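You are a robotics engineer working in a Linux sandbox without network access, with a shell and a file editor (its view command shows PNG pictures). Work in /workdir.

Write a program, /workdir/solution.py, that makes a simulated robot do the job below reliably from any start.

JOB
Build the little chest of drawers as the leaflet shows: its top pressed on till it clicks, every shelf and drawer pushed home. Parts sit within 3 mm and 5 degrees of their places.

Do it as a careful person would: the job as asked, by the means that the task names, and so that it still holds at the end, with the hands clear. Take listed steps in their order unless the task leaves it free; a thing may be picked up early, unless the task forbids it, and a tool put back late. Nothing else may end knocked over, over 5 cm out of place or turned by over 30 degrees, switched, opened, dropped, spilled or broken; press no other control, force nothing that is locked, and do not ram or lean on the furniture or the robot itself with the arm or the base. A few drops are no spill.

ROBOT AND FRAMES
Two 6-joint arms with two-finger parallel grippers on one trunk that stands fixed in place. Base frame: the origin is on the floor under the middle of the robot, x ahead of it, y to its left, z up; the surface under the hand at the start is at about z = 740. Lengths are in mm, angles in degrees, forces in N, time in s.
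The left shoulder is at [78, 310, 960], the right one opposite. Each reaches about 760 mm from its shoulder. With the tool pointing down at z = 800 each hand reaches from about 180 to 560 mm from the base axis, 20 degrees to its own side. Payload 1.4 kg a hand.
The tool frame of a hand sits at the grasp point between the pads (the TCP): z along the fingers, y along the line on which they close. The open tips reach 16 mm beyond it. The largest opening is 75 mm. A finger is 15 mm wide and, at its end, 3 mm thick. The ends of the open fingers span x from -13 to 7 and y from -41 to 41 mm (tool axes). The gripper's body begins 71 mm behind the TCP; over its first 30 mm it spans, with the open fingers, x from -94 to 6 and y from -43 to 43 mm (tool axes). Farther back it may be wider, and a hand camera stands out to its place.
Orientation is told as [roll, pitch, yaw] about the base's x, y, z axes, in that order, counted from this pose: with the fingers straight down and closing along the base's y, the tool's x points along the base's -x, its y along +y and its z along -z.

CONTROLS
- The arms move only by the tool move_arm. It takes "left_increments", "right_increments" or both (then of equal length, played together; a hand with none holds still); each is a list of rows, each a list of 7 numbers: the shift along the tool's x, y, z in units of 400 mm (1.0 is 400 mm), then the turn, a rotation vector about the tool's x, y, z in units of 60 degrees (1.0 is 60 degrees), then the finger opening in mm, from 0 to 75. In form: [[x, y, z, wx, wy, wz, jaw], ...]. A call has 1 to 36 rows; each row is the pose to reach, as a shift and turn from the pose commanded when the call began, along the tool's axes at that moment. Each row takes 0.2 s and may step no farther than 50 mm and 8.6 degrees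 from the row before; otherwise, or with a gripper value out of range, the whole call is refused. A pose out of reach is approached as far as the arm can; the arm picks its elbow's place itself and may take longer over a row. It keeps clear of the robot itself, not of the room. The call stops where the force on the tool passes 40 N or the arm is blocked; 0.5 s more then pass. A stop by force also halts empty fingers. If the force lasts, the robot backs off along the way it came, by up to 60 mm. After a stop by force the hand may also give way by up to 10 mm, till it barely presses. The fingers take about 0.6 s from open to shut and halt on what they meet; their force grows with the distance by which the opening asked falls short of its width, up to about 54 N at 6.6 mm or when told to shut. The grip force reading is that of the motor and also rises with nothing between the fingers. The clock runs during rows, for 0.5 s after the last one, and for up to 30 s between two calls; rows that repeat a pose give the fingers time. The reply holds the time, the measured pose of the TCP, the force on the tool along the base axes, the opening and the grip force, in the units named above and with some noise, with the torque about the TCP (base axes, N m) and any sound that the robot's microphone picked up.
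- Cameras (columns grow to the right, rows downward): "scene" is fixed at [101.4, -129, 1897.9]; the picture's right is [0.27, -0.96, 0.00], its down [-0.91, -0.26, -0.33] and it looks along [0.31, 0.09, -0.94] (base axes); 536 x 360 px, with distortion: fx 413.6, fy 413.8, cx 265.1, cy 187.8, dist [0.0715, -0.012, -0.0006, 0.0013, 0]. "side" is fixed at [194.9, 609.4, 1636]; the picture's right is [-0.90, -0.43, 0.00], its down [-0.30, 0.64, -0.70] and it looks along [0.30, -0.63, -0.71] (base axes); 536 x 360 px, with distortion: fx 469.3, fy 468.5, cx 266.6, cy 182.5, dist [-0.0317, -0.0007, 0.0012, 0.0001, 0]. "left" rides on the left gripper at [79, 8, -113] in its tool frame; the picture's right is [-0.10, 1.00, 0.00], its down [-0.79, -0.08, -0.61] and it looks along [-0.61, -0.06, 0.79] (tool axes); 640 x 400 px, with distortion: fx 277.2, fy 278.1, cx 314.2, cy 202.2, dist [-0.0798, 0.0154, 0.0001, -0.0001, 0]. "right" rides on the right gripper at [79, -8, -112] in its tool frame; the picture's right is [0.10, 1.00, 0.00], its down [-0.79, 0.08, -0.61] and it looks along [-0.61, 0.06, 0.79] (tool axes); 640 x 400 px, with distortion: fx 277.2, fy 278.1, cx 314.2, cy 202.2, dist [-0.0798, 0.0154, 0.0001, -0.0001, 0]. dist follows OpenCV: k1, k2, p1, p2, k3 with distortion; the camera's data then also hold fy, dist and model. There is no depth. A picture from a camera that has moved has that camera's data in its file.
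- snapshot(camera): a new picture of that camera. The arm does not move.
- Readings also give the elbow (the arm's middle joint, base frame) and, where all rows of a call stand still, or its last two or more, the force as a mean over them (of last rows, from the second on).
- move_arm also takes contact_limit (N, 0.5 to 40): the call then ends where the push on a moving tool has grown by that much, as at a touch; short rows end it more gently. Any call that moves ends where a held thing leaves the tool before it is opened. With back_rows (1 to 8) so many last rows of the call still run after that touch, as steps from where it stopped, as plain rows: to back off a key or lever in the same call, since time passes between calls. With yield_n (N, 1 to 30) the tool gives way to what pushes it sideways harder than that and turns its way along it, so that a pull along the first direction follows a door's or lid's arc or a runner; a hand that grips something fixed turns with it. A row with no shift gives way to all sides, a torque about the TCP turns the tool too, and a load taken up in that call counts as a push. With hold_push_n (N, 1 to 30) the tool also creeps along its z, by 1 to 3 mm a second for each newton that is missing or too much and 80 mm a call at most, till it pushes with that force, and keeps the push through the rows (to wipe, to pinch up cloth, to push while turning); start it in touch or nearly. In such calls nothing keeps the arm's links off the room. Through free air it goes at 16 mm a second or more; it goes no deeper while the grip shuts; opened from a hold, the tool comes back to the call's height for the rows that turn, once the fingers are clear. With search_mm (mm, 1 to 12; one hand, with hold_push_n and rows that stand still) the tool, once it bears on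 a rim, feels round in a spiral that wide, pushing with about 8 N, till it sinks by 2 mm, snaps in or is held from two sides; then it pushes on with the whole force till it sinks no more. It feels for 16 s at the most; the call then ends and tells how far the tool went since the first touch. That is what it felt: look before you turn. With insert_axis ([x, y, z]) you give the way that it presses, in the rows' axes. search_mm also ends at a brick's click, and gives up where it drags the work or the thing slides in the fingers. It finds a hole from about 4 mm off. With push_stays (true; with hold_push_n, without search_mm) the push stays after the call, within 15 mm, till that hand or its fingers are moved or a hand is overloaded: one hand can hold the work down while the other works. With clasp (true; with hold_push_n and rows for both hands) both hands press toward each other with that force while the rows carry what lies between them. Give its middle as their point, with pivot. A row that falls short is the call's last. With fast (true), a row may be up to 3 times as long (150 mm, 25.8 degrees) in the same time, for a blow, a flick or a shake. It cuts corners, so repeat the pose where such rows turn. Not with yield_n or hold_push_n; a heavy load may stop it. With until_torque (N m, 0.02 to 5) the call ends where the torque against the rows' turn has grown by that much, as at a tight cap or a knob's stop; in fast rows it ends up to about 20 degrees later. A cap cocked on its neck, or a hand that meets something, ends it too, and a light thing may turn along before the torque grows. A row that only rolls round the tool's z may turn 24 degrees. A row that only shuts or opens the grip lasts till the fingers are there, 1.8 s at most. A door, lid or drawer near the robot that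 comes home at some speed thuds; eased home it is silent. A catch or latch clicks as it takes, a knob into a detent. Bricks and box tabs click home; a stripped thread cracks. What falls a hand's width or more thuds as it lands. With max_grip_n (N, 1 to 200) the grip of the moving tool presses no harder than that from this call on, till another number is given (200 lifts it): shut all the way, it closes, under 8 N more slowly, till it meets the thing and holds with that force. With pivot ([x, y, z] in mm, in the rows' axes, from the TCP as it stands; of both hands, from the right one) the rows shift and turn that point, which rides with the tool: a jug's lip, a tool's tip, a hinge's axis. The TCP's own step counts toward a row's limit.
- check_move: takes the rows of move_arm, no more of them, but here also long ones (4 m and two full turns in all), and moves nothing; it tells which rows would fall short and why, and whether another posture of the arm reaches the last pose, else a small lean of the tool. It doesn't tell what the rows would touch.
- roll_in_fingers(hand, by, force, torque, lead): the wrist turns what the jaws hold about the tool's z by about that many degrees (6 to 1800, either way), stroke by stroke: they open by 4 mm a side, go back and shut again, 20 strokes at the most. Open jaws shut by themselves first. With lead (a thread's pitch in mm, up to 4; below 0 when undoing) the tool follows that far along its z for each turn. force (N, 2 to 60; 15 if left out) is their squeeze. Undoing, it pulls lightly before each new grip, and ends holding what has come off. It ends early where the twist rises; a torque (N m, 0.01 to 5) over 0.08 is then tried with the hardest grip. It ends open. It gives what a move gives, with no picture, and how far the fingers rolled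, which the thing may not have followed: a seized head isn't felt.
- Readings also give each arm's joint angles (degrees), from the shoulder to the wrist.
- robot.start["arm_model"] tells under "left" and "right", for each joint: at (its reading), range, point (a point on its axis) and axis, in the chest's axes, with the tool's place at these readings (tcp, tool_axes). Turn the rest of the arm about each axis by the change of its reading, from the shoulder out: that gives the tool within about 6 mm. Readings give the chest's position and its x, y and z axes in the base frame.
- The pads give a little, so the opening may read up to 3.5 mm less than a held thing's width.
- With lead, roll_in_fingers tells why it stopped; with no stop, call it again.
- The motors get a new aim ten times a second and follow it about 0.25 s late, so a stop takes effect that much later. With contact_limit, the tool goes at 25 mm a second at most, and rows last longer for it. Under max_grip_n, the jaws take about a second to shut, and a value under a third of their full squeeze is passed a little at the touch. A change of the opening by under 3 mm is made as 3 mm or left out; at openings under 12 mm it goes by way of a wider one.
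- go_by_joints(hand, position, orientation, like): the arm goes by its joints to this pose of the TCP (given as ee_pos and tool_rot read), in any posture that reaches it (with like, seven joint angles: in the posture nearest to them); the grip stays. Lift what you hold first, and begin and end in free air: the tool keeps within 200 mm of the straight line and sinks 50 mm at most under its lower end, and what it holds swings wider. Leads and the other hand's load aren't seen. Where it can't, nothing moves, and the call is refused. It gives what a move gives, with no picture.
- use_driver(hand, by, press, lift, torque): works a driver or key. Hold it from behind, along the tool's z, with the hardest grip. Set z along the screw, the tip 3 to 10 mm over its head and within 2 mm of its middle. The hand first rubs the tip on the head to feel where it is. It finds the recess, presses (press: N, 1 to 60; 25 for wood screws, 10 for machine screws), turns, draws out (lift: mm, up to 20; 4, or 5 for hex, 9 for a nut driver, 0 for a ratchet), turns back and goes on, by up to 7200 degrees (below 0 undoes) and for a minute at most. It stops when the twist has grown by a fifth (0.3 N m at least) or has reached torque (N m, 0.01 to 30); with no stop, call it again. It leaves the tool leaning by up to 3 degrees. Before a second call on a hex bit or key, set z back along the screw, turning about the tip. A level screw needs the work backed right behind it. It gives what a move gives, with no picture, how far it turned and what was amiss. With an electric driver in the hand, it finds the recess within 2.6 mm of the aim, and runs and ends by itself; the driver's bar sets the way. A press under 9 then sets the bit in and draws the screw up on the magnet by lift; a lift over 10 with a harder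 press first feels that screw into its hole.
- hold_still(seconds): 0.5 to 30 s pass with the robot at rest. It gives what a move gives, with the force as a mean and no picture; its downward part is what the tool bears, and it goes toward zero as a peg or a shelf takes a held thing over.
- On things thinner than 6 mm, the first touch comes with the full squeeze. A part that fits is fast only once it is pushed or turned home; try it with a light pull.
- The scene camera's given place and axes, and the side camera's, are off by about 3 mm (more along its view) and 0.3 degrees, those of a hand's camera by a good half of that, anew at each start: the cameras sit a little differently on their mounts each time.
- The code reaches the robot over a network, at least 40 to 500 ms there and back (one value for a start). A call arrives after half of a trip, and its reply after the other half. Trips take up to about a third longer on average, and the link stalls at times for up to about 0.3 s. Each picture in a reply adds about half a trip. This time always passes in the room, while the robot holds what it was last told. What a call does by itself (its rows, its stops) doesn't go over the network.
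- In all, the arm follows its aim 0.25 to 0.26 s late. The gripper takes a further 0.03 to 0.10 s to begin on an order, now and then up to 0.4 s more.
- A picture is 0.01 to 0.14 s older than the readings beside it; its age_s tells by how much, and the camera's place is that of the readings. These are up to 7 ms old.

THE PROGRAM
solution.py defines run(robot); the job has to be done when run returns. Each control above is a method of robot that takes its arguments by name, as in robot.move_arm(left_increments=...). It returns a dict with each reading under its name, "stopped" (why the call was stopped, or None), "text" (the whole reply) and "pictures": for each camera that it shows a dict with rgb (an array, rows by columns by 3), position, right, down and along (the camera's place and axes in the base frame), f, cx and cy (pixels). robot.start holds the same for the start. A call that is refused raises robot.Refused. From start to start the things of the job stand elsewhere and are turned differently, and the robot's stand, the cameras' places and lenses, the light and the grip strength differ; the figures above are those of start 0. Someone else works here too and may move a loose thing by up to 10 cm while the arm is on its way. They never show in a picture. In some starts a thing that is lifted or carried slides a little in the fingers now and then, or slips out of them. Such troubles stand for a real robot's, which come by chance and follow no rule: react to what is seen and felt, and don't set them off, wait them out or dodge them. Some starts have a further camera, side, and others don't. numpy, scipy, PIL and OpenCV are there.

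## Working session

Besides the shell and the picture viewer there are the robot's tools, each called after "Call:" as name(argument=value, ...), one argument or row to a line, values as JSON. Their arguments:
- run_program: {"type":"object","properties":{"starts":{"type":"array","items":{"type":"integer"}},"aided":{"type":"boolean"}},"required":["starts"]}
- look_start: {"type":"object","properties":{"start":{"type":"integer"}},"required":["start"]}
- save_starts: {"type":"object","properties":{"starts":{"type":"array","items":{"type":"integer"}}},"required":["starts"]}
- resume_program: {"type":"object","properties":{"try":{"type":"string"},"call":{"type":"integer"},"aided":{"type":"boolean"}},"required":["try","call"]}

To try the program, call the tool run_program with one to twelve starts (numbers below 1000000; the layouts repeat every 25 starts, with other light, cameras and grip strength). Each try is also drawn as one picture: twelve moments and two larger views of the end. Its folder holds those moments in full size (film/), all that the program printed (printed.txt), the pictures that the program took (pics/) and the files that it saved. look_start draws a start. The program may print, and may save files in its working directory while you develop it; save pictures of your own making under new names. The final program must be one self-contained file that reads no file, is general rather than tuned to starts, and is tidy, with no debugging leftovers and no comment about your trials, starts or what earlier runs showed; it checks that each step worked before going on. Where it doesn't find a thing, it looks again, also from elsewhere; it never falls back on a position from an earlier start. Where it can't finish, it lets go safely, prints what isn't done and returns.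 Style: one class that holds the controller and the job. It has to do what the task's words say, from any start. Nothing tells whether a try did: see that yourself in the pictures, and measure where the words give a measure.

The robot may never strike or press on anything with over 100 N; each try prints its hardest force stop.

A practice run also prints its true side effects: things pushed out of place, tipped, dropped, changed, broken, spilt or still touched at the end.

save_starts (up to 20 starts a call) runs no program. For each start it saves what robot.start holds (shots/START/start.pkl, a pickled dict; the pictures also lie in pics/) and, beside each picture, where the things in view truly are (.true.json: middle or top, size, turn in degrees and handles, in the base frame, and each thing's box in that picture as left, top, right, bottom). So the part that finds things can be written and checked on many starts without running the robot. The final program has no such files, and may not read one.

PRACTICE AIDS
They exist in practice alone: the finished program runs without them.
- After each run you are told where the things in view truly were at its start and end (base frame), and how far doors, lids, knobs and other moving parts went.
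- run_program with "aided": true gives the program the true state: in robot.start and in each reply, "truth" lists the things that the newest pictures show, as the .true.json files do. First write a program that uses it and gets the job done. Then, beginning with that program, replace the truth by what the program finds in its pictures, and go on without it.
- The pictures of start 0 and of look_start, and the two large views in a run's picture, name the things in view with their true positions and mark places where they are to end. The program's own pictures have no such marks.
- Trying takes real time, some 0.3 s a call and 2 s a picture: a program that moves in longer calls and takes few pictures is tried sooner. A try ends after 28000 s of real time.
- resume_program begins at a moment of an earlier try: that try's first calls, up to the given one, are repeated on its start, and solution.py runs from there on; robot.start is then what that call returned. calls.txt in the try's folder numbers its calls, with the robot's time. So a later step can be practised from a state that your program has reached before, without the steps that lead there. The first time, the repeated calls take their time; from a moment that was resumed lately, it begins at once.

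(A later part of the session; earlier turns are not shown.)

Call:
run_program(
  starts=[2324,2325,2326,2327,2328,2329,2330,2331,2332,2333,2334,2335],
  aided=true,
)

```text
start 2324: the program ran to its end; ended at 893 s after 296 calls; force stops 0; side effects: none; picture: runs/062_start2324/film.png
truly, at the start (base frame, mm): chest side middle [556.0, 228.0, 833.0], turned -90.0 degrees; chest divider middle [550.0, 184.0, 833.0], turned -90.0 degrees; chest side middle [556.0, 140.0, 833.0], turned -90.0 degrees; chest back panel middle [550.0, 267.0, 820.0], turned 0.0 degrees; chest shelf middle [375.0, 250.0, 761.0], turned -90.0 degrees; chest shelf middle [375.0, 164.0, 761.0], turned -90.0 degrees; chest shelf middle [375.0, 78.0, 761.0], turned -90.0 degrees; chest shelf middle [375.0, -8.0, 761.0], turned -90.0 degrees; blue screw drawer middle [351.0, -516.0, 768.0], turned 78.0 degrees; blue screw drawer middle [392.0, -157.0, 768.0], turned -171.0 degrees; yellow screw drawer middle [369.0, -295.0, 768.0], turned 90.0 degrees; yellow screw drawer middle [518.0, -516.0, 768.0], turned -161.0 degrees; red screw drawer middle [543.0, -395.0, 768.0], turned -90.0 degrees; red screw drawer middle [383.0, -395.0, 768.0], turned -90.0 degrees; chest top middle [545.0, 27.0, 771.0], turned 0.0 degrees; chest parts board middle [465.0, -150.0, 755.0], turned -90.0 degrees
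truly, at the end (base frame, mm): chest side middle [598.0, -70.0, 835.0], turned -139.0 degrees; chest divider middle [544.0, -109.0, 835.0], turned -140.0 degrees; chest side middle [498.0, -156.0, 835.0], turned -139.0 degrees; chest back panel middle [550.0, 267.0, 820.0], turned 0.0 degrees; chest shelf middle [375.0, 250.0, 761.0], turned -90.0 degrees; chest shelf middle [375.0, 164.0, 761.0], turned -90.0 degrees; chest shelf middle [375.0, 78.0, 761.0], turned -90.0 degrees; chest shelf middle [375.0, -8.0, 761.0], turned -90.0 degrees; blue screw drawer middle [351.0, -515.0, 768.0], turned 78.0 degrees; blue screw drawer middle [392.0, -157.0, 768.0], turned -171.0 degrees; yellow screw drawer middle [368.0, -295.0, 768.0], turned 90.0 degrees; yellow screw drawer middle [517.0, -516.0, 768.0], turned -161.0 degrees; red screw drawer middle [542.0, -395.0, 768.0], turned -90.0 degrees; red screw drawer middle [382.0, -395.0, 768.0], turned -90.0 degrees; chest top middle [375.0, 122.0, 786.0], turned 0.0 degrees
['right', 'divid']
[75] TROUBLE stand the right side the right side slipped
[86] TROUBLE stand the right side something holds the right arm up
[87] TROUBLE stand the right side something holds the right arm up
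[94] TROUBLE stand the right side the fingers missed the right side
[107] TROUBLE stand the right side the right side is not where it was
[201] TROUBLE stand the divider the divider slipped

start 2325: the program ran to its end; ended at 572 s after 166 calls; force stops 0; side effects: none; picture: runs/062_start2325/film.png
truly, at the start (base frame, mm): chest side middle [556.0, 228.0, 833.0], turned -90.0 degrees; chest divider middle [550.0, 184.0, 833.0], turned -90.0 degrees; chest side middle [556.0, 140.0, 833.0], turned -90.0 degrees; chest back panel middle [550.0, 267.0, 820.0], turned 0.0 degrees; chest shelf middle [375.0, 250.0, 761.0], turned -90.0 degrees; chest shelf middle [375.0, 164.0, 761.0], turned -90.0 degrees; chest shelf middle [375.0, 78.0, 761.0], turned -90.0 degrees; chest shelf middle [375.0, -8.0, 761.0], turned -90.0 degrees; blue screw drawer middle [439.0, -551.0, 768.0], turned 160.0 degrees; blue screw drawer middle [542.0, -310.0, 768.0], turned -90.0 degrees; yellow screw drawer middle [381.0, -281.0, 768.0], turned -16.0 degrees; yellow screw drawer middle [552.0, -557.0, 768.0], turned -156.0 degrees; red screw drawer middle [543.0, -395.0, 768.0], turned -90.0 degrees; red screw drawer middle [383.0, -395.0, 768.0], turned -90.0 degrees; chest top middle [545.0, 27.0, 771.0], turned 0.0 degrees; chest parts board middle [465.0, -150.0, 755.0], turned -90.0 degrees
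truly, at the end (base frame, mm): chest side middle [556.0, 228.0, 833.0], turned -90.0 degrees; chest divider middle [551.0, 140.0, 833.0], turned -90.0 degrees; chest side middle [485.0, -147.0, 835.0], turned -135.0 degrees; chest back panel middle [550.0, 267.0, 820.0], turned 0.0 degrees; chest shelf middle [375.0, 250.0, 761.0], turned -90.0 degrees; chest shelf middle [375.0, 164.0, 761.0], turned -90.0 degrees; chest shelf middle [375.0, 78.0, 761.0], turned -90.0 degrees; chest shelf middle [375.0, -8.0, 761.0], turned -90.0 degrees; blue screw drawer middle [439.0, -551.0, 768.0], turned 160.0 degrees; blue screw drawer middle [542.0, -310.0, 768.0], turned -90.0 degrees; yellow screw drawer middle [381.0, -281.0, 768.0], turned -16.0 degrees; yellow screw drawer middle [552.0, -557.0, 768.0], turned -156.0 degrees; red screw drawer middle [542.0, -395.0, 768.0], turned -90.0 degrees; red screw drawer middle [382.0, -395.0, 768.0], turned -90.0 degrees; chest top middle [376.0, 122.0, 786.0], turned 0.0 degrees
['divid']
Not done: stand the divider, and all that follows.
[106] TROUBLE stand the divider the divider slipped
[128] TROUBLE stand the divider the divider is not where it was
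[143] TROUBLE stand the divider the divider is not where it was

start 2326: the program ran to its end; ended at 489 s after 177 calls; force stops 0; side effects: none; picture: runs/062_start2326/film.png
truly, at the start (base frame, mm): chest side middle [556.0, 278.0, 833.0], turned -90.0 degrees; chest divider middle [550.0, 234.0, 833.0], turned -90.0 degrees; chest side middle [556.0, 190.0, 833.0], turned -90.0 degrees; chest back panel middle [550.0, 317.0, 820.0], turned 0.0 degrees; chest shelf middle [375.0, 300.0, 761.0], turned -90.0 degrees; chest shelf middle [375.0, 214.0, 761.0], turned -90.0 degrees; chest shelf middle [375.0, 128.0, 761.0], turned -90.0 degrees; chest shelf middle [375.0, 42.0, 761.0], turned -90.0 degrees; blue screw drawer middle [304.0, -359.0, 768.0], turned 165.0 degrees; blue screw drawer middle [542.0, -260.0, 768.0], turned -90.0 degrees; yellow screw drawer middle [373.0, -141.0, 768.0], turned -104.0 degrees; yellow screw drawer middle [523.0, -501.0, 768.0], turned 157.0 degrees; red screw drawer middle [568.0, -357.0, 768.0], turned -75.0 degrees; red screw drawer middle [407.0, -281.0, 768.0], turned 175.0 degrees; chest top middle [545.0, 77.0, 771.0], turned 0.0 degrees; chest parts board middle [465.0, -100.0, 755.0], turned -90.0 degrees
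truly, at the end (base frame, mm): chest side middle [581.0, -8.0, 835.0], turned -135.0 degrees; chest divider middle [530.0, -51.0, 835.0], turned -135.0 degrees; chest side middle [488.0, -101.0, 835.0], turned -135.0 degrees; chest back panel middle [550.0, 317.0, 820.0], turned 0.0 degrees; chest shelf middle [375.0, 300.0, 761.0], turned -90.0 degrees; chest shelf middle [375.0, 214.0, 761.0], turned -90.0 degrees; chest shelf middle [375.0, 128.0, 761.0], turned -90.0 degrees; chest shelf middle [375.0, 42.0, 761.0], turned -90.0 degrees; blue screw drawer middle [304.0, -359.0, 768.0], turned 165.0 degrees; blue screw drawer middle [543.0, -260.0, 768.0], turned -90.0 degrees; yellow screw drawer middle [373.0, -141.0, 768.0], turned -104.0 degrees; yellow screw drawer middle [523.0, -501.0, 768.0], turned 158.0 degrees; red screw drawer middle [568.0, -357.0, 768.0], turned -75.0 degrees; red screw drawer middle [407.0, -281.0, 768.0], turned 175.0 degrees; chest top middle [375.0, 172.0, 786.0], turned 0.0 degrees; hinge box middle [360.0, -735.0, 748.0], turned -6.0 degrees
['left']
[134] TROUBLE stand the left side the left side slipped

start 2327: the program ran to its end; ended at 592 s after 205 calls; force stops 0; side effects: none; picture: runs/062_start2327/film.png
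truly, at the start (base frame, mm): chest side middle [556.0, 178.0, 833.0], turned -90.0 degrees; chest divider middle [550.0, 134.0, 833.0], turned -90.0 degrees; chest side middle [556.0, 90.0, 833.0], turned -90.0 degrees; chest back panel middle [550.0, 217.0, 820.0], turned 0.0 degrees; chest shelf middle [375.0, 200.0, 761.0], turned -90.0 degrees; chest shelf middle [375.0, 114.0, 761.0], turned -90.0 degrees; chest shelf middle [375.0, 28.0, 761.0], turned -90.0 degrees; chest shelf middle [375.0, -58.0, 761.0], turned -90.0 degrees; blue screw drawer middle [316.0, -536.0, 768.0], turned 164.0 degrees; blue screw drawer middle [542.0, -360.0, 768.0], turned -90.0 degrees; yellow screw drawer middle [382.0, -360.0, 768.0], turned -90.0 degrees; yellow screw drawer middle [545.0, -560.0, 768.0], turned 149.0 degrees; red screw drawer middle [543.0, -445.0, 768.0], turned -90.0 degrees; red screw drawer middle [340.0, -206.0, 768.0], turned 12.0 degrees; chest top middle [545.0, -23.0, 771.0], turned 0.0 degrees; chest parts board middle [465.0, -200.0, 755.0], turned -90.0 degrees
truly, at the end (base frame, mm): chest side middle [576.0, -106.0, 835.0], turned -134.0 degrees; chest divider middle [526.0, -149.0, 835.0], turned -134.0 degrees; chest side middle [485.0, -201.0, 835.0], turned -134.0 degrees; chest back panel middle [550.0, 217.0, 820.0], turned 0.0 degrees; chest shelf middle [375.0, 200.0, 761.0], turned -90.0 degrees; chest shelf middle [375.0, 114.0, 761.0], turned -90.0 degrees; chest shelf middle [375.0, 28.0, 761.0], turned -90.0 degrees; chest shelf middle [375.0, -58.0, 761.0], turned -90.0 degrees; blue screw drawer middle [316.0, -536.0, 768.0], turned 164.0 degrees; blue screw drawer middle [543.0, -360.0, 768.0], turned -90.0 degrees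; yellow screw drawer middle [383.0, -360.0, 768.0], turned -90.0 degrees; yellow screw drawer middle [545.0, -560.0, 768.0], turned 150.0 degrees; red screw drawer middle [543.0, -445.0, 768.0], turned -90.0 degrees; red screw drawer middle [340.0, -206.0, 768.0], turned 12.0 degrees; chest top middle [374.0, 72.0, 786.0], turned 0.0 degrees
['right', 'left']
[75] TROUBLE stand the right side the right side slipped
[158] TROUBLE stand the left side the left side slipped

start 2328: the program ran to its end; ended at 490 s after 194 calls; force stops 0; side effects: none; picture: runs/062_start2328/film.png
truly, at the start (base frame, mm): chest side middle [556.0, 278.0, 833.0], turned -90.0 degrees; chest divider middle [550.0, 234.0, 833.0], turned -90.0 degrees; chest side middle [556.0, 190.0, 833.0], turned -90.0 degrees; chest back panel middle [550.0, 317.0, 820.0], turned 0.0 degrees; chest shelf middle [375.0, 300.0, 761.0], turned -90.0 degrees; chest shelf middle [375.0, 214.0, 761.0], turned -90.0 degrees; chest shelf middle [375.0, 128.0, 761.0], turned -90.0 degrees; chest shelf middle [375.0, 42.0, 761.0], turned -90.0 degrees; blue screw drawer middle [383.0, -430.0, 768.0], turned -90.0 degrees; blue screw drawer middle [590.0, -281.0, 768.0], turned 108.0 degrees; yellow screw drawer middle [349.0, -501.0, 768.0], turned 91.0 degrees; yellow screw drawer middle [514.0, -478.0, 768.0], turned 174.0 degrees; red screw drawer middle [343.0, -217.0, 768.0], turned 179.0 degrees; red screw drawer middle [629.0, -458.0, 768.0], turned -87.0 degrees; chest top middle [545.0, 77.0, 771.0], turned 0.0 degrees; hinge box middle [360.0, -735.0, 748.0], turned -6.0 degrees
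truly, at the end (base frame, mm): chest side middle [581.0, -19.0, 835.0], turned -135.0 degrees; chest divider middle [530.0, -62.0, 835.0], turned -135.0 degrees; chest side middle [488.0, -113.0, 835.0], turned -135.0 degrees; chest back panel middle [550.0, 317.0, 820.0], turned 0.0 degrees; chest shelf middle [375.0, 300.0, 761.0], turned -90.0 degrees; chest shelf middle [375.0, 214.0, 761.0], turned -90.0 degrees; chest shelf middle [375.0, 128.0, 761.0], turned -90.0 degrees; chest shelf middle [375.0, 42.0, 761.0], turned -90.0 degrees; blue screw drawer middle [383.0, -430.0, 768.0], turned -90.0 degrees; blue screw drawer middle [590.0, -281.0, 768.0], turned 108.0 degrees; yellow screw drawer middle [350.0, -501.0, 768.0], turned 91.0 degrees; yellow screw drawer middle [514.0, -478.0, 768.0], turned 174.0 degrees; red screw drawer middle [343.0, -217.0, 768.0], turned 179.0 degrees; red screw drawer middle [629.0, -458.0, 768.0], turned -87.0 degrees; chest top middle [373.0, 172.0, 786.0], turned 0.0 degrees; hinge box middle [360.0, -735.0, 748.0], turned -6.0 degrees
['left']
[147] TROUBLE stand the left side the left side slipped

start 2329: the program ran to its end; ended at 554 s after 200 calls; force stops 0; side effects: none; picture: runs/062_start2329/film.png
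truly, at the start (base frame, mm): chest side middle [556.0, 178.0, 833.0], turned -90.0 degrees; chest divider middle [550.0, 134.0, 833.0], turned -90.0 degrees; chest side middle [556.0, 90.0, 833.0], turned -90.0 degrees; chest back panel middle [550.0, 217.0, 820.0], turned 0.0 degrees; chest shelf middle [375.0, 200.0, 761.0], turned -90.0 degrees; chest shelf middle [375.0, 114.0, 761.0], turned -90.0 degrees; chest shelf middle [375.0, 28.0, 761.0], turned -90.0 degrees; chest shelf middle [375.0, -58.0, 761.0], turned -90.0 degrees; blue screw drawer middle [374.0, -317.0, 768.0], turned 43.0 degrees; blue screw drawer middle [542.0, -360.0, 768.0], turned -90.0 degrees; yellow screw drawer middle [336.0, -173.0, 768.0], turned 73.0 degrees; yellow screw drawer middle [582.0, -555.0, 768.0], turned -179.0 degrees; red screw drawer middle [543.0, -445.0, 768.0], turned -90.0 degrees; red screw drawer middle [383.0, -445.0, 768.0], turned -90.0 degrees; chest top middle [545.0, -23.0, 771.0], turned 0.0 degrees; chest parts board middle [465.0, -200.0, 755.0], turned -90.0 degrees
truly, at the end (base frame, mm): chest side middle [581.0, -115.0, 835.0], turned -133.0 degrees; chest divider middle [531.0, -159.0, 835.0], turned -133.0 degrees; chest side middle [491.0, -211.0, 835.0], turned -133.0 degrees; chest back panel middle [550.0, 217.0, 820.0], turned 0.0 degrees; chest shelf middle [375.0, 200.0, 761.0], turned -90.0 degrees; chest shelf middle [375.0, 114.0, 761.0], turned -90.0 degrees; chest shelf middle [375.0, 28.0, 761.0], turned -90.0 degrees; chest shelf middle [375.0, -58.0, 761.0], turned -90.0 degrees; blue screw drawer middle [374.0, -316.0, 768.0], turned 43.0 degrees; blue screw drawer middle [542.0, -360.0, 768.0], turned -90.0 degrees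; yellow screw drawer middle [336.0, -173.0, 768.0], turned 73.0 degrees; yellow screw drawer middle [582.0, -554.0, 768.0], turned -179.0 degrees; red screw drawer middle [542.0, -445.0, 768.0], turned -90.0 degrees; red screw drawer middle [382.0, -445.0, 768.0], turned -90.0 degrees; chest top middle [374.0, 71.0, 786.0], turned 0.0 degrees
['right']
[76] TROUBLE stand the right side the right side slipped

start 2330: the program ran to its end; ended at 773 s after 224 calls; force stops 0; side effects: none; picture: runs/062_start2330/film.png
truly, at the start (base frame, mm): chest side middle [556.0, 278.0, 833.0], turned -90.0 degrees; chest divider middle [550.0, 234.0, 833.0], turned -90.0 degrees; chest side middle [556.0, 190.0, 833.0], turned -90.0 degrees; chest back panel middle [550.0, 317.0, 820.0], turned 0.0 degrees; chest shelf middle [375.0, 300.0, 761.0], turned -90.0 degrees; chest shelf middle [375.0, 214.0, 761.0], turned -90.0 degrees; chest shelf middle [375.0, 128.0, 761.0], turned -90.0 degrees; chest shelf middle [375.0, 42.0, 761.0], turned -90.0 degrees; blue screw drawer middle [343.0, -469.0, 768.0], turned -49.0 degrees; blue screw drawer middle [453.0, -264.0, 768.0], turned 86.0 degrees; yellow screw drawer middle [388.0, -147.0, 768.0], turned 149.0 degrees; yellow screw drawer middle [534.0, -492.0, 768.0], turned 152.0 degrees; red screw drawer middle [543.0, -345.0, 768.0], turned -90.0 degrees; red screw drawer middle [383.0, -345.0, 768.0], turned -90.0 degrees; chest top middle [545.0, 77.0, 771.0], turned 0.0 degrees; chest parts board middle [465.0, -100.0, 755.0], turned -90.0 degrees
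truly, at the end (base frame, mm): chest side middle [556.0, 278.0, 833.0], turned -90.0 degrees; chest divider middle [454.0, 115.0, 788.0], turned -60.0 degrees; chest side middle [480.0, -117.0, 835.0], turned -140.0 degrees; chest back panel middle [550.0, 317.0, 820.0], turned 0.0 degrees; chest shelf middle [375.0, 300.0, 761.0], turned -90.0 degrees; chest shelf middle [375.0, 214.0, 761.0], turned -90.0 degrees; chest shelf middle [375.0, 128.0, 761.0], turned -90.0 degrees; chest shelf middle [340.0, 17.0, 761.0], turned -88.0 degrees; blue screw drawer middle [343.0, -469.0, 768.0], turned -49.0 degrees; blue screw drawer middle [453.0, -264.0, 768.0], turned 86.0 degrees; yellow screw drawer middle [385.0, -145.0, 768.0], turned 153.0 degrees; yellow screw drawer middle [534.0, -492.0, 768.0], turned 152.0 degrees; red screw drawer middle [542.0, -345.0, 768.0], turned -90.0 degrees; red screw drawer middle [382.0, -345.0, 768.0], turned -90.0 degrees; chest top middle [375.0, 172.0, 786.0], turned 0.0 degrees; hinge box middle [360.0, -735.0, 748.0], turned -6.0 degrees
['divid']
Not done: stand the divider, and all that follows.
[107] TROUBLE stand the divider the divider slipped
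[127] TROUBLE stand the divider the fingers missed the divider
[134] TROUBLE stand the divider the fingers missed the divider
[152] TROUBLE stand the divider the divider is not where it was
[174] TROUBLE stand the divider the divider is not where it was
[222] TROUBLE stand the divider the fingers missed the divider

start 2331: the program ran to its end; ended at 917 s after 276 calls; force stops 0; side effects: none; picture: runs/062_start2331/film.png
truly, at the start (base frame, mm): chest side middle [556.0, 278.0, 833.0], turned -90.0 degrees; chest divider middle [550.0, 234.0, 833.0], turned -90.0 degrees; chest side middle [556.0, 190.0, 833.0], turned -90.0 degrees; chest back panel middle [550.0, 317.0, 820.0], turned 0.0 degrees; chest shelf middle [375.0, 300.0, 761.0], turned -90.0 degrees; chest shelf middle [375.0, 214.0, 761.0], turned -90.0 degrees; chest shelf middle [375.0, 128.0, 761.0], turned -90.0 degrees; chest shelf middle [375.0, 42.0, 761.0], turned -90.0 degrees; blue screw drawer middle [373.0, -495.0, 768.0], turned -66.0 degrees; blue screw drawer middle [542.0, -260.0, 768.0], turned -90.0 degrees; yellow screw drawer middle [371.0, -150.0, 768.0], turned -80.0 degrees; yellow screw drawer middle [578.0, -454.0, 768.0], turned 125.0 degrees; red screw drawer middle [543.0, -345.0, 768.0], turned -90.0 degrees; red screw drawer middle [390.0, -302.0, 768.0], turned 50.0 degrees; chest top middle [545.0, 77.0, 771.0], turned 0.0 degrees; chest parts board middle [465.0, -100.0, 755.0], turned -90.0 degrees
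truly, at the end (base frame, mm): chest side middle [566.0, 295.0, 842.0], turned -90.0 degrees; chest divider middle [529.0, -71.0, 835.0], turned -140.0 degrees; chest side middle [482.0, -119.0, 835.0], turned -140.0 degrees; chest back panel middle [550.0, 325.0, 820.0], turned 0.0 degrees; chest shelf middle [375.0, 300.0, 761.0], turned -90.0 degrees; chest shelf middle [375.0, 214.0, 761.0], turned -90.0 degrees; chest shelf middle [375.0, 128.0, 761.0], turned -90.0 degrees; chest shelf middle [375.0, 42.0, 761.0], turned -90.0 degrees; blue screw drawer middle [373.0, -495.0, 768.0], turned -66.0 degrees; blue screw drawer middle [543.0, -260.0, 768.0], turned -90.0 degrees; yellow screw drawer middle [369.0, -150.0, 768.0], turned -79.0 degrees; yellow screw drawer middle [578.0, -454.0, 768.0], turned 125.0 degrees; red screw drawer middle [543.0, -345.0, 768.0], turned -90.0 degrees; red screw drawer middle [390.0, -302.0, 768.0], turned 50.0 degrees; chest top middle [374.0, 172.0, 786.0], turned 0.0 degrees; hinge box middle [360.0, -735.0, 748.0], turned -6.0 degrees
['divid', 'left']
Not done: stand the left side, and all that follows.
[105] TROUBLE stand the divider the divider slipped
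[145] TROUBLE stand the divider the divider has slid in the fingers
[149] TROUBLE stand the divider the divider has slid in the fingers
[212] TROUBLE stand the left side the left side slipped
[242] TROUBLE stand the left side the fingers missed the left side
[252] TROUBLE stand the left side the left side is not where it was

start 2332: the program ran to its end; ended at 579 s after 232 calls; force stops 0; side effects: none; picture: runs/062_start2332/film.png
truly, at the start (base frame, mm): chest side middle [506.0, 328.0, 833.0], turned -90.0 degrees; chest divider middle [500.0, 284.0, 833.0], turned -90.0 degrees; chest side middle [506.0, 240.0, 833.0], turned -90.0 degrees; chest back panel middle [500.0, 367.0, 820.0], turned 0.0 degrees; chest shelf middle [325.0, 350.0, 761.0], turned -90.0 degrees; chest shelf middle [325.0, 264.0, 761.0], turned -90.0 degrees; chest shelf middle [325.0, 178.0, 761.0], turned -90.0 degrees; chest shelf middle [325.0, 92.0, 761.0], turned -90.0 degrees; blue screw drawer middle [296.0, -428.0, 768.0], turned 61.0 degrees; blue screw drawer middle [493.0, -210.0, 768.0], turned -90.0 degrees; yellow screw drawer middle [298.0, -200.0, 768.0], turned 58.0 degrees; yellow screw drawer middle [496.0, -458.0, 768.0], turned -142.0 degrees; red screw drawer middle [494.0, -345.0, 768.0], turned -90.0 degrees; red screw drawer middle [333.0, -295.0, 768.0], turned -90.0 degrees; chest top middle [523.0, 114.0, 771.0], turned -178.0 degrees; chest parts board middle [415.0, -50.0, 755.0], turned -90.0 degrees
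truly, at the end (base frame, mm): chest side middle [548.0, 131.0, 831.0], turned -116.0 degrees; chest divider middle [502.0, -60.0, 835.0], turned -132.0 degrees; chest side middle [462.0, -113.0, 835.0], turned -132.0 degrees; chest back panel middle [500.0, 372.0, 820.0], turned 0.0 degrees; chest shelf middle [325.0, 350.0, 761.0], turned -90.0 degrees; chest shelf middle [325.0, 264.0, 761.0], turned -90.0 degrees; chest shelf middle [325.0, 178.0, 761.0], turned -90.0 degrees; chest shelf middle [325.0, 92.0, 761.0], turned -90.0 degrees; blue screw drawer middle [296.0, -428.0, 768.0], turned 61.0 degrees; blue screw drawer middle [493.0, -210.0, 768.0], turned -90.0 degrees; yellow screw drawer middle [298.0, -200.0, 768.0], turned 58.0 degrees; yellow screw drawer middle [496.0, -458.0, 768.0], turned -142.0 degrees; red screw drawer middle [495.0, -345.0, 768.0], turned -90.0 degrees; red screw drawer middle [333.0, -295.0, 768.0], turned -90.0 degrees; chest top middle [325.0, 134.0, 786.0], turned -180.0 degrees; chest leaflet middle [741.0, 9.0, 873.0], turned -92.0 degrees
['right', 'left']
AttributeError: 'NoneType' object has no attribute 'kind'

start 2333: the program ran to its end; ended at 598 s after 236 calls; force stops 0; side effects: none; picture: runs/062_start2333/film.png
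truly, at the start (base frame, mm): chest side middle [556.0, 178.0, 833.0], turned -90.0 degrees; chest divider middle [550.0, 134.0, 833.0], turned -90.0 degrees; chest side middle [556.0, 90.0, 833.0], turned -90.0 degrees; chest back panel middle [550.0, 217.0, 820.0], turned 0.0 degrees; chest shelf middle [375.0, 200.0, 761.0], turned -90.0 degrees; chest shelf middle [375.0, 114.0, 761.0], turned -90.0 degrees; chest shelf middle [375.0, 28.0, 761.0], turned -90.0 degrees; chest shelf middle [375.0, -58.0, 761.0], turned -90.0 degrees; blue screw drawer middle [339.0, -333.0, 768.0], turned -72.0 degrees; blue screw drawer middle [542.0, -360.0, 768.0], turned -90.0 degrees; yellow screw drawer middle [336.0, -178.0, 768.0], turned -94.0 degrees; yellow screw drawer middle [520.0, -602.0, 768.0], turned -147.0 degrees; red screw drawer middle [378.0, -615.0, 768.0], turned -73.0 degrees; red screw drawer middle [383.0, -445.0, 768.0], turned -90.0 degrees; chest top middle [545.0, -23.0, 771.0], turned 0.0 degrees; hinge box middle [360.0, -835.0, 748.0], turned -6.0 degrees
truly, at the end (base frame, mm): chest side middle [575.0, -102.0, 835.0], turned -130.0 degrees; chest divider middle [528.0, -149.0, 835.0], turned -130.0 degrees; chest side middle [490.0, -204.0, 835.0], turned -130.0 degrees; chest back panel middle [550.0, 217.0, 820.0], turned 0.0 degrees; chest shelf middle [375.0, 200.0, 761.0], turned -90.0 degrees; chest shelf middle [375.0, 114.0, 761.0], turned -90.0 degrees; chest shelf middle [375.0, 28.0, 761.0], turned -90.0 degrees; chest shelf middle [375.0, -58.0, 761.0], turned -90.0 degrees; blue screw drawer middle [339.0, -333.0, 768.0], turned -72.0 degrees; blue screw drawer middle [542.0, -360.0, 768.0], turned -90.0 degrees; yellow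 screw drawer middle [336.0, -178.0, 768.0], turned -94.0 degrees; yellow screw drawer middle [520.0, -602.0, 768.0], turned -147.0 degrees; red screw drawer middle [378.0, -615.0, 768.0], turned -73.0 degrees; red screw drawer middle [382.0, -445.0, 768.0], turned -90.0 degrees; chest top middle [375.0, 72.0, 786.0], turned 0.0 degrees
['divid', 'left']
[112] TROUBLE stand the divider the divider slipped
[183] TROUBLE stand the left side the left side slipped

start 2334: the program ran to its end; ended at 499 s after 192 calls; force stops 0; side effects: none; picture: runs/062_start2334/film.png
truly, at the start (base frame, mm): chest side middle [506.0, 278.0, 833.0], turned -90.0 degrees; chest divider middle [500.0, 234.0, 833.0], turned -90.0 degrees; chest side middle [506.0, 190.0, 833.0], turned -90.0 degrees; chest back panel middle [500.0, 317.0, 820.0], turned 0.0 degrees; chest shelf middle [325.0, 300.0, 761.0], turned -90.0 degrees; chest shelf middle [325.0, 214.0, 761.0], turned -90.0 degrees; chest shelf middle [325.0, 128.0, 761.0], turned -90.0 degrees; chest shelf middle [325.0, 42.0, 761.0], turned -90.0 degrees; blue screw drawer middle [299.0, -419.0, 768.0], turned 93.0 degrees; blue screw drawer middle [492.0, -260.0, 768.0], turned -90.0 degrees; yellow screw drawer middle [324.0, -179.0, 768.0], turned 42.0 degrees; yellow screw drawer middle [384.0, -530.0, 768.0], turned -47.0 degrees; red screw drawer middle [493.0, -345.0, 768.0], turned -90.0 degrees; red screw drawer middle [322.0, -336.0, 768.0], turned 93.0 degrees; chest top middle [495.0, 77.0, 771.0], turned 0.0 degrees; chest parts board middle [415.0, -100.0, 755.0], turned -90.0 degrees
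truly, at the end (base frame, mm): chest side middle [531.0, -38.0, 835.0], turned -135.0 degrees; chest divider middle [481.0, -81.0, 835.0], turned -134.0 degrees; chest side middle [439.0, -133.0, 835.0], turned -135.0 degrees; chest back panel middle [500.0, 317.0, 820.0], turned 0.0 degrees; chest shelf middle [325.0, 300.0, 761.0], turned -90.0 degrees; chest shelf middle [325.0, 214.0, 761.0], turned -90.0 degrees; chest shelf middle [325.0, 128.0, 761.0], turned -90.0 degrees; chest shelf middle [325.0, 42.0, 761.0], turned -90.0 degrees; blue screw drawer middle [299.0, -419.0, 768.0], turned 93.0 degrees; blue screw drawer middle [493.0, -260.0, 768.0], turned -90.0 degrees; yellow screw drawer middle [324.0, -179.0, 768.0], turned 42.0 degrees; yellow screw drawer middle [384.0, -530.0, 768.0], turned -47.0 degrees; red screw drawer middle [493.0, -345.0, 768.0], turned -90.0 degrees; red screw drawer middle [322.0, -336.0, 768.0], turned 94.0 degrees; chest top middle [325.0, 129.0, 786.0], turned 0.0 degrees; hinge box middle [310.0, -735.0, 748.0], turned -6.0 degrees
['right']
[75] TROUBLE stand the right side the right side slipped

start 2335: the program ran to its end; ended at 1014 s after 328 calls; force stops 2, the hardest at 40 N; side effects: none; picture: runs/062_start2335/film.png
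truly, at the start (base frame, mm): chest side middle [506.0, 328.0, 833.0], turned -90.0 degrees; chest divider middle [500.0, 284.0, 833.0], turned -90.0 degrees; chest side middle [506.0, 240.0, 833.0], turned -90.0 degrees; chest back panel middle [500.0, 367.0, 820.0], turned 0.0 degrees; chest shelf middle [325.0, 350.0, 761.0], turned -90.0 degrees; chest shelf middle [325.0, 264.0, 761.0], turned -90.0 degrees; chest shelf middle [325.0, 178.0, 761.0], turned -90.0 degrees; chest shelf middle [325.0, 92.0, 761.0], turned -90.0 degrees; blue screw drawer middle [344.0, -460.0, 768.0], turned 33.0 degrees; blue screw drawer middle [492.0, -210.0, 768.0], turned -90.0 degrees; yellow screw drawer middle [319.0, -163.0, 768.0], turned 17.0 degrees; yellow screw drawer middle [564.0, -418.0, 768.0], turned -41.0 degrees; red screw drawer middle [493.0, -295.0, 768.0], turned -90.0 degrees; red screw drawer middle [323.0, -295.0, 768.0], turned -102.0 degrees; chest top middle [495.0, 127.0, 771.0], turned 0.0 degrees; chest plinth middle [480.0, -60.0, 761.0], turned -90.0 degrees
truly, at the end (base frame, mm): chest side middle [551.0, -22.0, 835.0], turned -140.0 degrees; chest divider middle [497.0, -59.0, 835.0], turned -140.0 degrees; chest side middle [450.0, -106.0, 835.0], turned -140.0 degrees; chest back panel middle [500.0, 372.0, 820.0], turned 0.0 degrees; chest shelf middle [325.0, 350.0, 761.0], turned -90.0 degrees; chest shelf middle [325.0, 264.0, 761.0], turned -90.0 degrees; chest shelf middle [325.0, 178.0, 761.0], turned -90.0 degrees; chest shelf middle [325.0, 92.0, 761.0], turned -90.0 degrees; blue screw drawer middle [344.0, -460.0, 768.0], turned 33.0 degrees; blue screw drawer middle [493.0, -210.0, 768.0], turned -90.0 degrees; yellow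 screw drawer middle [319.0, -163.0, 768.0], turned 17.0 degrees; yellow screw drawer middle [564.0, -418.0, 768.0], turned -41.0 degrees; red screw drawer middle [493.0, -295.0, 768.0], turned -90.0 degrees; red screw drawer middle [323.0, -296.0, 768.0], turned -102.0 degrees; chest top middle [324.0, 179.0, 786.0], turned 0.0 degrees; hinge box middle [310.0, -685.0, 748.0], turned -6.0 degrees
['right', 'divid']
[74] TROUBLE stand the right side the right side slipped
[131] TROUBLE stand the divider the divider slipped
[167] TROUBLE stand the divider the left arm was stopped
[172] TROUBLE stand the divider the divider is not where it was
[197] TROUBLE stand the divider the left arm was stopped
[204] TROUBLE stand the divider the left arm was stopped
[219] TROUBLE stand the divider the divider has slid in the fingers
```

```bash
cd /workdir; cp final_057.py solution.py
```

```text
(no output)
```

```bash
cd /workdir && grep -v " route \| search \| settle " runs/062_start2332/log.txt | awk '/STEP stand the left/{p=1} p' | cut -c1-180 | grep -v "^\[[0-9]*\] \(left base\|right base\|shelf\|[byr][01] \)" | tail -70
```

```text
[221] STEP stand the left side
[221] grip l left w 12 1 [-46.0, 0.0, 70.0] [0.8, 0.0, -0.6] at [501.7, 325.9, 771.1] -0.28 up [0.0, 0.0, 1.0]
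[224] look l  cam moved 1.3 0.06 board:80/61 plint:34/78 top:14/73 left:79/77 back:42/29 lost: 0.1s
[226] look l  cam moved 0.8 0.16 board:87/64 plint:23/80 top:9/79 left:91/79 back:44/32 lost: 0.1s
[228] jaw l 0 11.50 53.40
[230] DROP left [557.1, 128.0, 881.3] [-0.0, 0.0, 1.0]
[231] TEXT ["left hand out of reach, approached as far as the arm can: row 1 (row 1: the arm can't take that pose from this posture; short by 0.0 mm and 3.0 degrees)", 'heard: thud
[231] TROUBLE stand the left side the left arm was stopped
[232] Traceback (most recent call last):
  File "solution.py", line 2472, in run
    try: script(b)
         ~~~~~~^^^
  File "solution.py", line 2491, in script
    b.build()
    ~~~~~~~^^
  File "solution.py", line 2310, in build
    if not self.attempt(name, *step):
           ~~~~~~~~~~~~^^^^^^^^^^^^^
  File "solution.py", line 2435, in attempt
    with contextlib.redirect_stdout(io.StringIO()): r = super().attempt(name, logged, *a)
                                                        ~~~~~~~~~~~~~~~^^^^^^^^^^^^^^^^^^
  File "solution.py", line 2289, in attempt
    step(*arguments)
    ~~~~^^^^^^^^^^^^
  File "solution.py", line 2431, in logged
    try: step(*a)
         ~~~~^^^^
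  File "solution.py", line 2167, in stand_upright
    arm = self.obtain(upright, [self.chest() @ seat @ at(z=z) for z in (0, 60)])
  File "solution.py", line 1960, in obtain
    self.hand_over(holder(thing))
    ~~~~~~~~~~~~~~^^^^^^^^^^^^^^^
  File "solution.py", line 2420, in hand_over
    t = time.process_time(); s.say('HANDOVER', giver.hand[0], nm(s, giver.load)); super().hand_over(giver); s.say('handed %.0fs' % (time.process_time() - t))
                                                              ~~^^^^^^^^^^^^^^^
  File "solution.py", line 2344, in nm
    return t.kind[:5].strip() + (t.colour[0] + str(b.drawers.index(t) % 2) if t.kind == 'drawer' else str([x is t for x in b.shelves].index(True)) if t.kind == 'shelf' else '') if 
                                                                                                                                                                                    
AttributeError: 'NoneType' object has no attribute 'kind'

[232] CHECKPOINT end real 736 wait 276 cpu 106
[232] board True [418.1, -52.4, 749.0] 0.19 knob 0.00
[232] plint True [504.6, -63.3, 749.1] -41.66 knob 0.00
[232] top True [327.6, 130.8, 764.3] -89.82 knob 0.00
[232] right True [460.6, -112.4, 773.2] -41.72 knob 0.00
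[232] divid True [504.6, -63.3, 773.1] -41.66 knob 0.00
[232] left True [567.4, 124.3, 931.1] -26.11 knob 0.00
[232] back True [501.7, 365.2, 754.2] 90.19 knob 0.00
```

```bash
cd /workdir && for s in 2325 2331; do echo == $s; grep -v " route \| search \| settle " runs/062_start$s/log.txt | awk '/DROP (divid|left)/{n++} n>=('$s'==2331?2:1)' | cut -c1-170 | grep -v "^\[[0-9]*\] \(left base\|right base\|shelf\|[byr][01] \)" | sed 's/cam moved//; s/ [byr][01]:[0-9/]*//g; s/ shelf[0-3]:[0-9/]*//g' | head -62; done
```

```text
== 2325
[104] DROP divid [567.8, 134.6, 877.2] [-0.0, 0.0, 1.0]
[105] TEXT ['heard: thud']
[105] jaw l 25.70 25.70 0.10
[106] TROUBLE stand the divider the divider slipped
[113] look l   2.4 0.33 board:78/68 plint:94/86 top:73/86 left:67/75 back:25/36 lost:divid 0.1s
[116] look r   1.4 0.30 board:69/56 plint:8/96 top:183/68 left:85/8 back:2/89 lost:divid 0.5s
[118] look r   0.8 0.03 board:77/60 plint:90/70 top:93/70 left:61/67 back:25/31 lost:divid 0.1s
[118] HUNT divid 4 [418.0, 317.0, 788.3] -151.41 up [2.5, 8.8, -4.0] 11s
[118] HUNT divid 4 [638.9, -105.4, 790.7] 53.14 up [-2.5, -8.6, 4.4] 9s
[118] HUNT divid 4 [560.1, 139.3, 839.4] -178.63 up [0.4, -0.2, -10.0] 9s
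[121] look l   0.8 0.09 board:61/67 plint:48/79 top:189/79 right:99/70 divid:174/9 left:17/57 back:23/25
[124] look r   0.7 0.14 board:45/57 plint:48/78 right:175/46 divid:154/62 lost: 0.3s
[124] grip l divid w 12 0.40 [-42.0, -0.0, 117.5] [-0.5, 0.0, -0.9] at [673.9, -142.8, 755.0] 54.11 up [-0.3, -0.8, 0.5]
[128] look l   1.4 0.15 board:3/76 plint:168/54 right:79/75 divid:127/13 lost:divid 1.0s
[128] TROUBLE stand the divider the divider is not where it was
[133] look r   0.3 0.07 board:8/65 plint:26/87 right:96/33 lost:divid 0.3s
[135] look r   1.3 0.11 board:14/55 plint:74/70 top:45/60 right:75/52 lost:divid 0.1s
[137] look r   0.9 0.09 board:13/56 plint:65/59 right:112/35 left:55/17 lost:divid 0.2s
[137] HUNT divid 4 [649.6, -92.9, 803.4] -117.18 up [2.7, -7.4, -6.1] 10s
[137] HUNT divid 4 [653.2, -84.7, 801.5] 71.97 up [-1.3, -7.4, 6.6] 10s
[137] HUNT divid 4 [651.5, -85.7, 803.1] 71.97 up [-1.3, -7.4, 6.6] 10s
[140] look r   0.7 0.20 board:50/67 plint:25/86 right:128/20 divid:129/64 left:128/14 lost: 1.3s
[140] grip l divid w 64 0.40 [0.0, 2.6, 150.7] [-0.0, -0.3, -1.0] at [694.6, -102.2, 761.2] 70.01 up [-0.2, -0.7, 0.7]
[143] look l   0.9 0.11 board:7/50 plint:32/93 right:169/69 divid:160/12 lost:divid 1.0s
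[143] TROUBLE stand the divider the divider is not where it was
[147] look r   0.8 0.20 board:54/51 plint:75/71 right:158/53 lost:divid 0.2s
[149] look r   1.7 0.11 board:26/67 plint:66/79 top:31/62 right:124/43 left:12/3 back:5/1 lost:divid 0.1s
[151] look r   0.9 0.07 board:58/71 top:15/72 right:155/32 left:151/17 lost:divid 0.6s
[151] HUNT divid 4 [662.6, -151.7, 809.9] -103.18 up [0.9, -5.1, -8.5] 10s
[151] HUNT divid 4 [656.6, -12.5, 802.1] -121.41 up [2.9, -7.8, -5.6] 10s
[151] HUNT divid 4 [663.3, -134.9, 813.0] -101.33 up [0.3, -5.1, -8.6] 10s
[154] look r   0.7 0.09 board:20/49 right:114/33 divid:144/22 left:91/17 lost:divid 1.6s
[157] look r   0.7 0.12 board:40/69 plint:5/96 right:123/27 divid:144/16 left:99/15 lost:divid 1.7s
[160] look l   1.0 0.18 board:25/70 plint:72/80 right:168/70 divid:128/62 left:25/68 lost: 0.2s
[163] look r   0.4 0.07 board:42/66 plint:11/96 divid:136/16 left:169/15 lost:divid 1.1s
[166] CHECKPOINT s5 real 855 wait 210 cpu 170
[166] CHECKPOINT end real 855 wait 210 cpu 170
[166] board True [473.4, -151.3, 749.2] -0.04 knob 0.00
[166] plint True [536.6, -98.2, 749.3] -45.21 knob 0.00
[166] top True [384.8, 120.7, 763.9] -89.78 knob 0.00
[166] right True [489.4, -144.6, 773.4] -44.83 knob 0.00
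[166] divid False [694.6, -102.2, 761.2] 70.02 knob 0.00
[166] left True [558.7, 226.5, 771.3] -0.05 knob 0.00
[166] back True [558.3, 265.2, 754.9] 90.11 knob 0.00
== 2331
[210] DROP left [562.1, 263.8, 874.9] [0.0, -0.0, 1.0]
[211] jaw l 25.50 25.50 0.10
[212] TROUBLE stand the left side the left side slipped
[217] look l   1.7 0.10 board:140/85 plint:30/60 top:155/77 divid:27/48 back:50/11
[218] HUNT left 2 [502.5, 337.9, 970.9] 42.09 up [3.7, -1.6, 9.1] 7s
[218] HUNT left 2 [518.5, 321.7, 951.7] -121.50 up [9.7, 1.0, -2.1] 6s
[218] HUNT left 2 [520.6, 332.3, 969.5] -138.52 up [-3.7, 0.3, -9.3] 6s
[220] look l   1.2 0.11 board:36/79 plint:60/70 top:6/95 right:91/71 divid:66/71 left:94/12 back:10/30 lost:left 0.8s
[222] look l   0.5 0.10 board:29/77 plint:65/75 top:4/98 right:98/70 divid:69/73 left:105/12 back:8/12 lost:left 0
[224] look l   0.4 0.10 board:31/78 plint:65/76 top:2/96 right:101/66 divid:71/73 left:106/14 back:3/6 lost:left 0.
[228] look l   1.3 0.15 board:129/88 plint:12/55 top:149/79 right:8/71 back:59/23 lo
[230] look l   1.1 0.21 board:99/81 plint:60/73 top:109/78 right:77/63 divid:77/57 back:62/11 
[231] HUNT left 3 [618.2, 549.3, 799.3] -105.10 up [2.0, -7.9, -5.8] 8s
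[231] HUNT left 3 [563.9, 313.4, 946.4] -91.38 up [8.9, 4.5, -1.1] 8s
[231] HUNT left 3 [563.2, 316.3, 947.5] 86.28 up [-9.2, 3.4, 1.8] 9s
[233] look l   0.6 0.09 board:11/73 left:197/51 lost: 0.2s
[234] grip l left w 12 0.40 [3.5, 0.0, -2.0] [-0.9, 0.0, 0.5] at [571.7, 577.6, 830.7] -105.42 up [0.2, -0.8, -0.6]
[236] look l   0.7 0.05 left:63/3 lost: 0.1s
[238] look l   0.7 0.05 left:76/3 lost: 0.2s
[241] jaw l 0 0.00 38.80
[242] jaw l 36.00 36.00 0.10
[242] TROUBLE stand the left side the fingers missed the left side
[246] look l   0.8 0.06  lost:left 0.1s
[247] HUNT left 2 [697.1, 567.5, 799.4] -124.87 up [3.5, -8.4, -4.2] 5s
[247] HUNT left 2 [718.5, 559.4, 799.1] -107.92 up [2.0, 8.4, 5.1] 5s
[247] HUNT left 2 [720.0, 559.7, 798.2] -110.21 up [2.2, 8.3, 5.0] 5s
[249] look l   2.6 0.46 left:130/63 lost: 0.2s
[250] grip l left w 12 0.40 [47.5, 0.0, 14.0] [-0.9, 0.0, 0.5] at [664.2, 612.5, 829.1] -124.73 up [0.4, -0.8, -0.4]
[252] look l   0.8 0.01 left:49/13 lost:left 0.6s
[252] TROUBLE stand the left side the left side is not where it was
[257] look l   0.3 0.13 board:10/80 back:9/0 lost:left 0.2s
[258] HUNT left 2 [730.7, 568.2, 798.6] 150.14 up [5.1, 8.3, -2.4] 5s
[258] HUNT left 2 [731.5, 553.4, 798.0] 80.16 up [-1.3, 8.3, -5.5] 5s
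[258] HUNT left 2 [735.6, 572.8, 795.2] -119.15 up [3.2, 8.2, 4.7] 5s
[261] look l   0.8 0.08 board:10/51 back:59/9 lost:left 0.2s
[263] look l   0.8 0.07 board:50/81 plint:4/0 back:47/18 lost:left 0.1s
[264] HUNT left 3 [701.7, 559.7, 791.2] 67.24 up [-2.5, -8.5, 4.7] 8s
[264] HUNT left 3 [715.5, 558.4, 796.2] -106.09 up [1.8, 8.5, 5.0] 7s
[264] HUNT left 3 [717.7, 559.3, 794.6] -108.27 up [2.0, 8.4, 4.9] 7s
[266] look l   0.4 0.08 board:8/79 left:69/28 back:2/1 lost: 0.5s
[270] look l   0.8 0.09 board:17/81 back:58/10 lost:left 0.2s
[272] look l   0.5 0.08 board:45/82 plint:6/1 back:48/10 lost:left 0.1s
[273] HUNT left 3 [710.0, 562.9, 794.5] -119.57 up [3.1, 8.3, 4.6] 7s
[273] HUNT left 3 [705.4, 573.0, 797.5] -47.62 up [-4.1, 8.3, 3.8] 8s
[273] HUNT left 3 [709.4, 560.3, 795.4] -109.57 up [2.3, 8.3, 5.1] 7s
[275] look l   0.8 0.09 left:64/29 lost: 0.5s
[276] CHECKPOINT s6 real 1168 wait 374 cpu 304
[276] CHECKPOINT end real 1168 wait 374 cpu 304
[276] board True [464.4, -96.5, 749.0] 0.13 knob 0.00
[276] plint True [527.7, -67.7, 749.1] -49.70 knob 0.00
[276] top True [373.2, 175.1, 763.9] -90.09 knob 0.00
[276] right True [477.6, -110.7, 773.1] -49.62 knob 0.00
[276] divid True [528.1, -67.2, 773.1] -49.48 knob 0.00
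[276] left False [664.2, 612.5, 829.1] -124.74 knob 0.00
[276] back True [548.1, 322.2, 754.9] 90.13 knob 0.00
```

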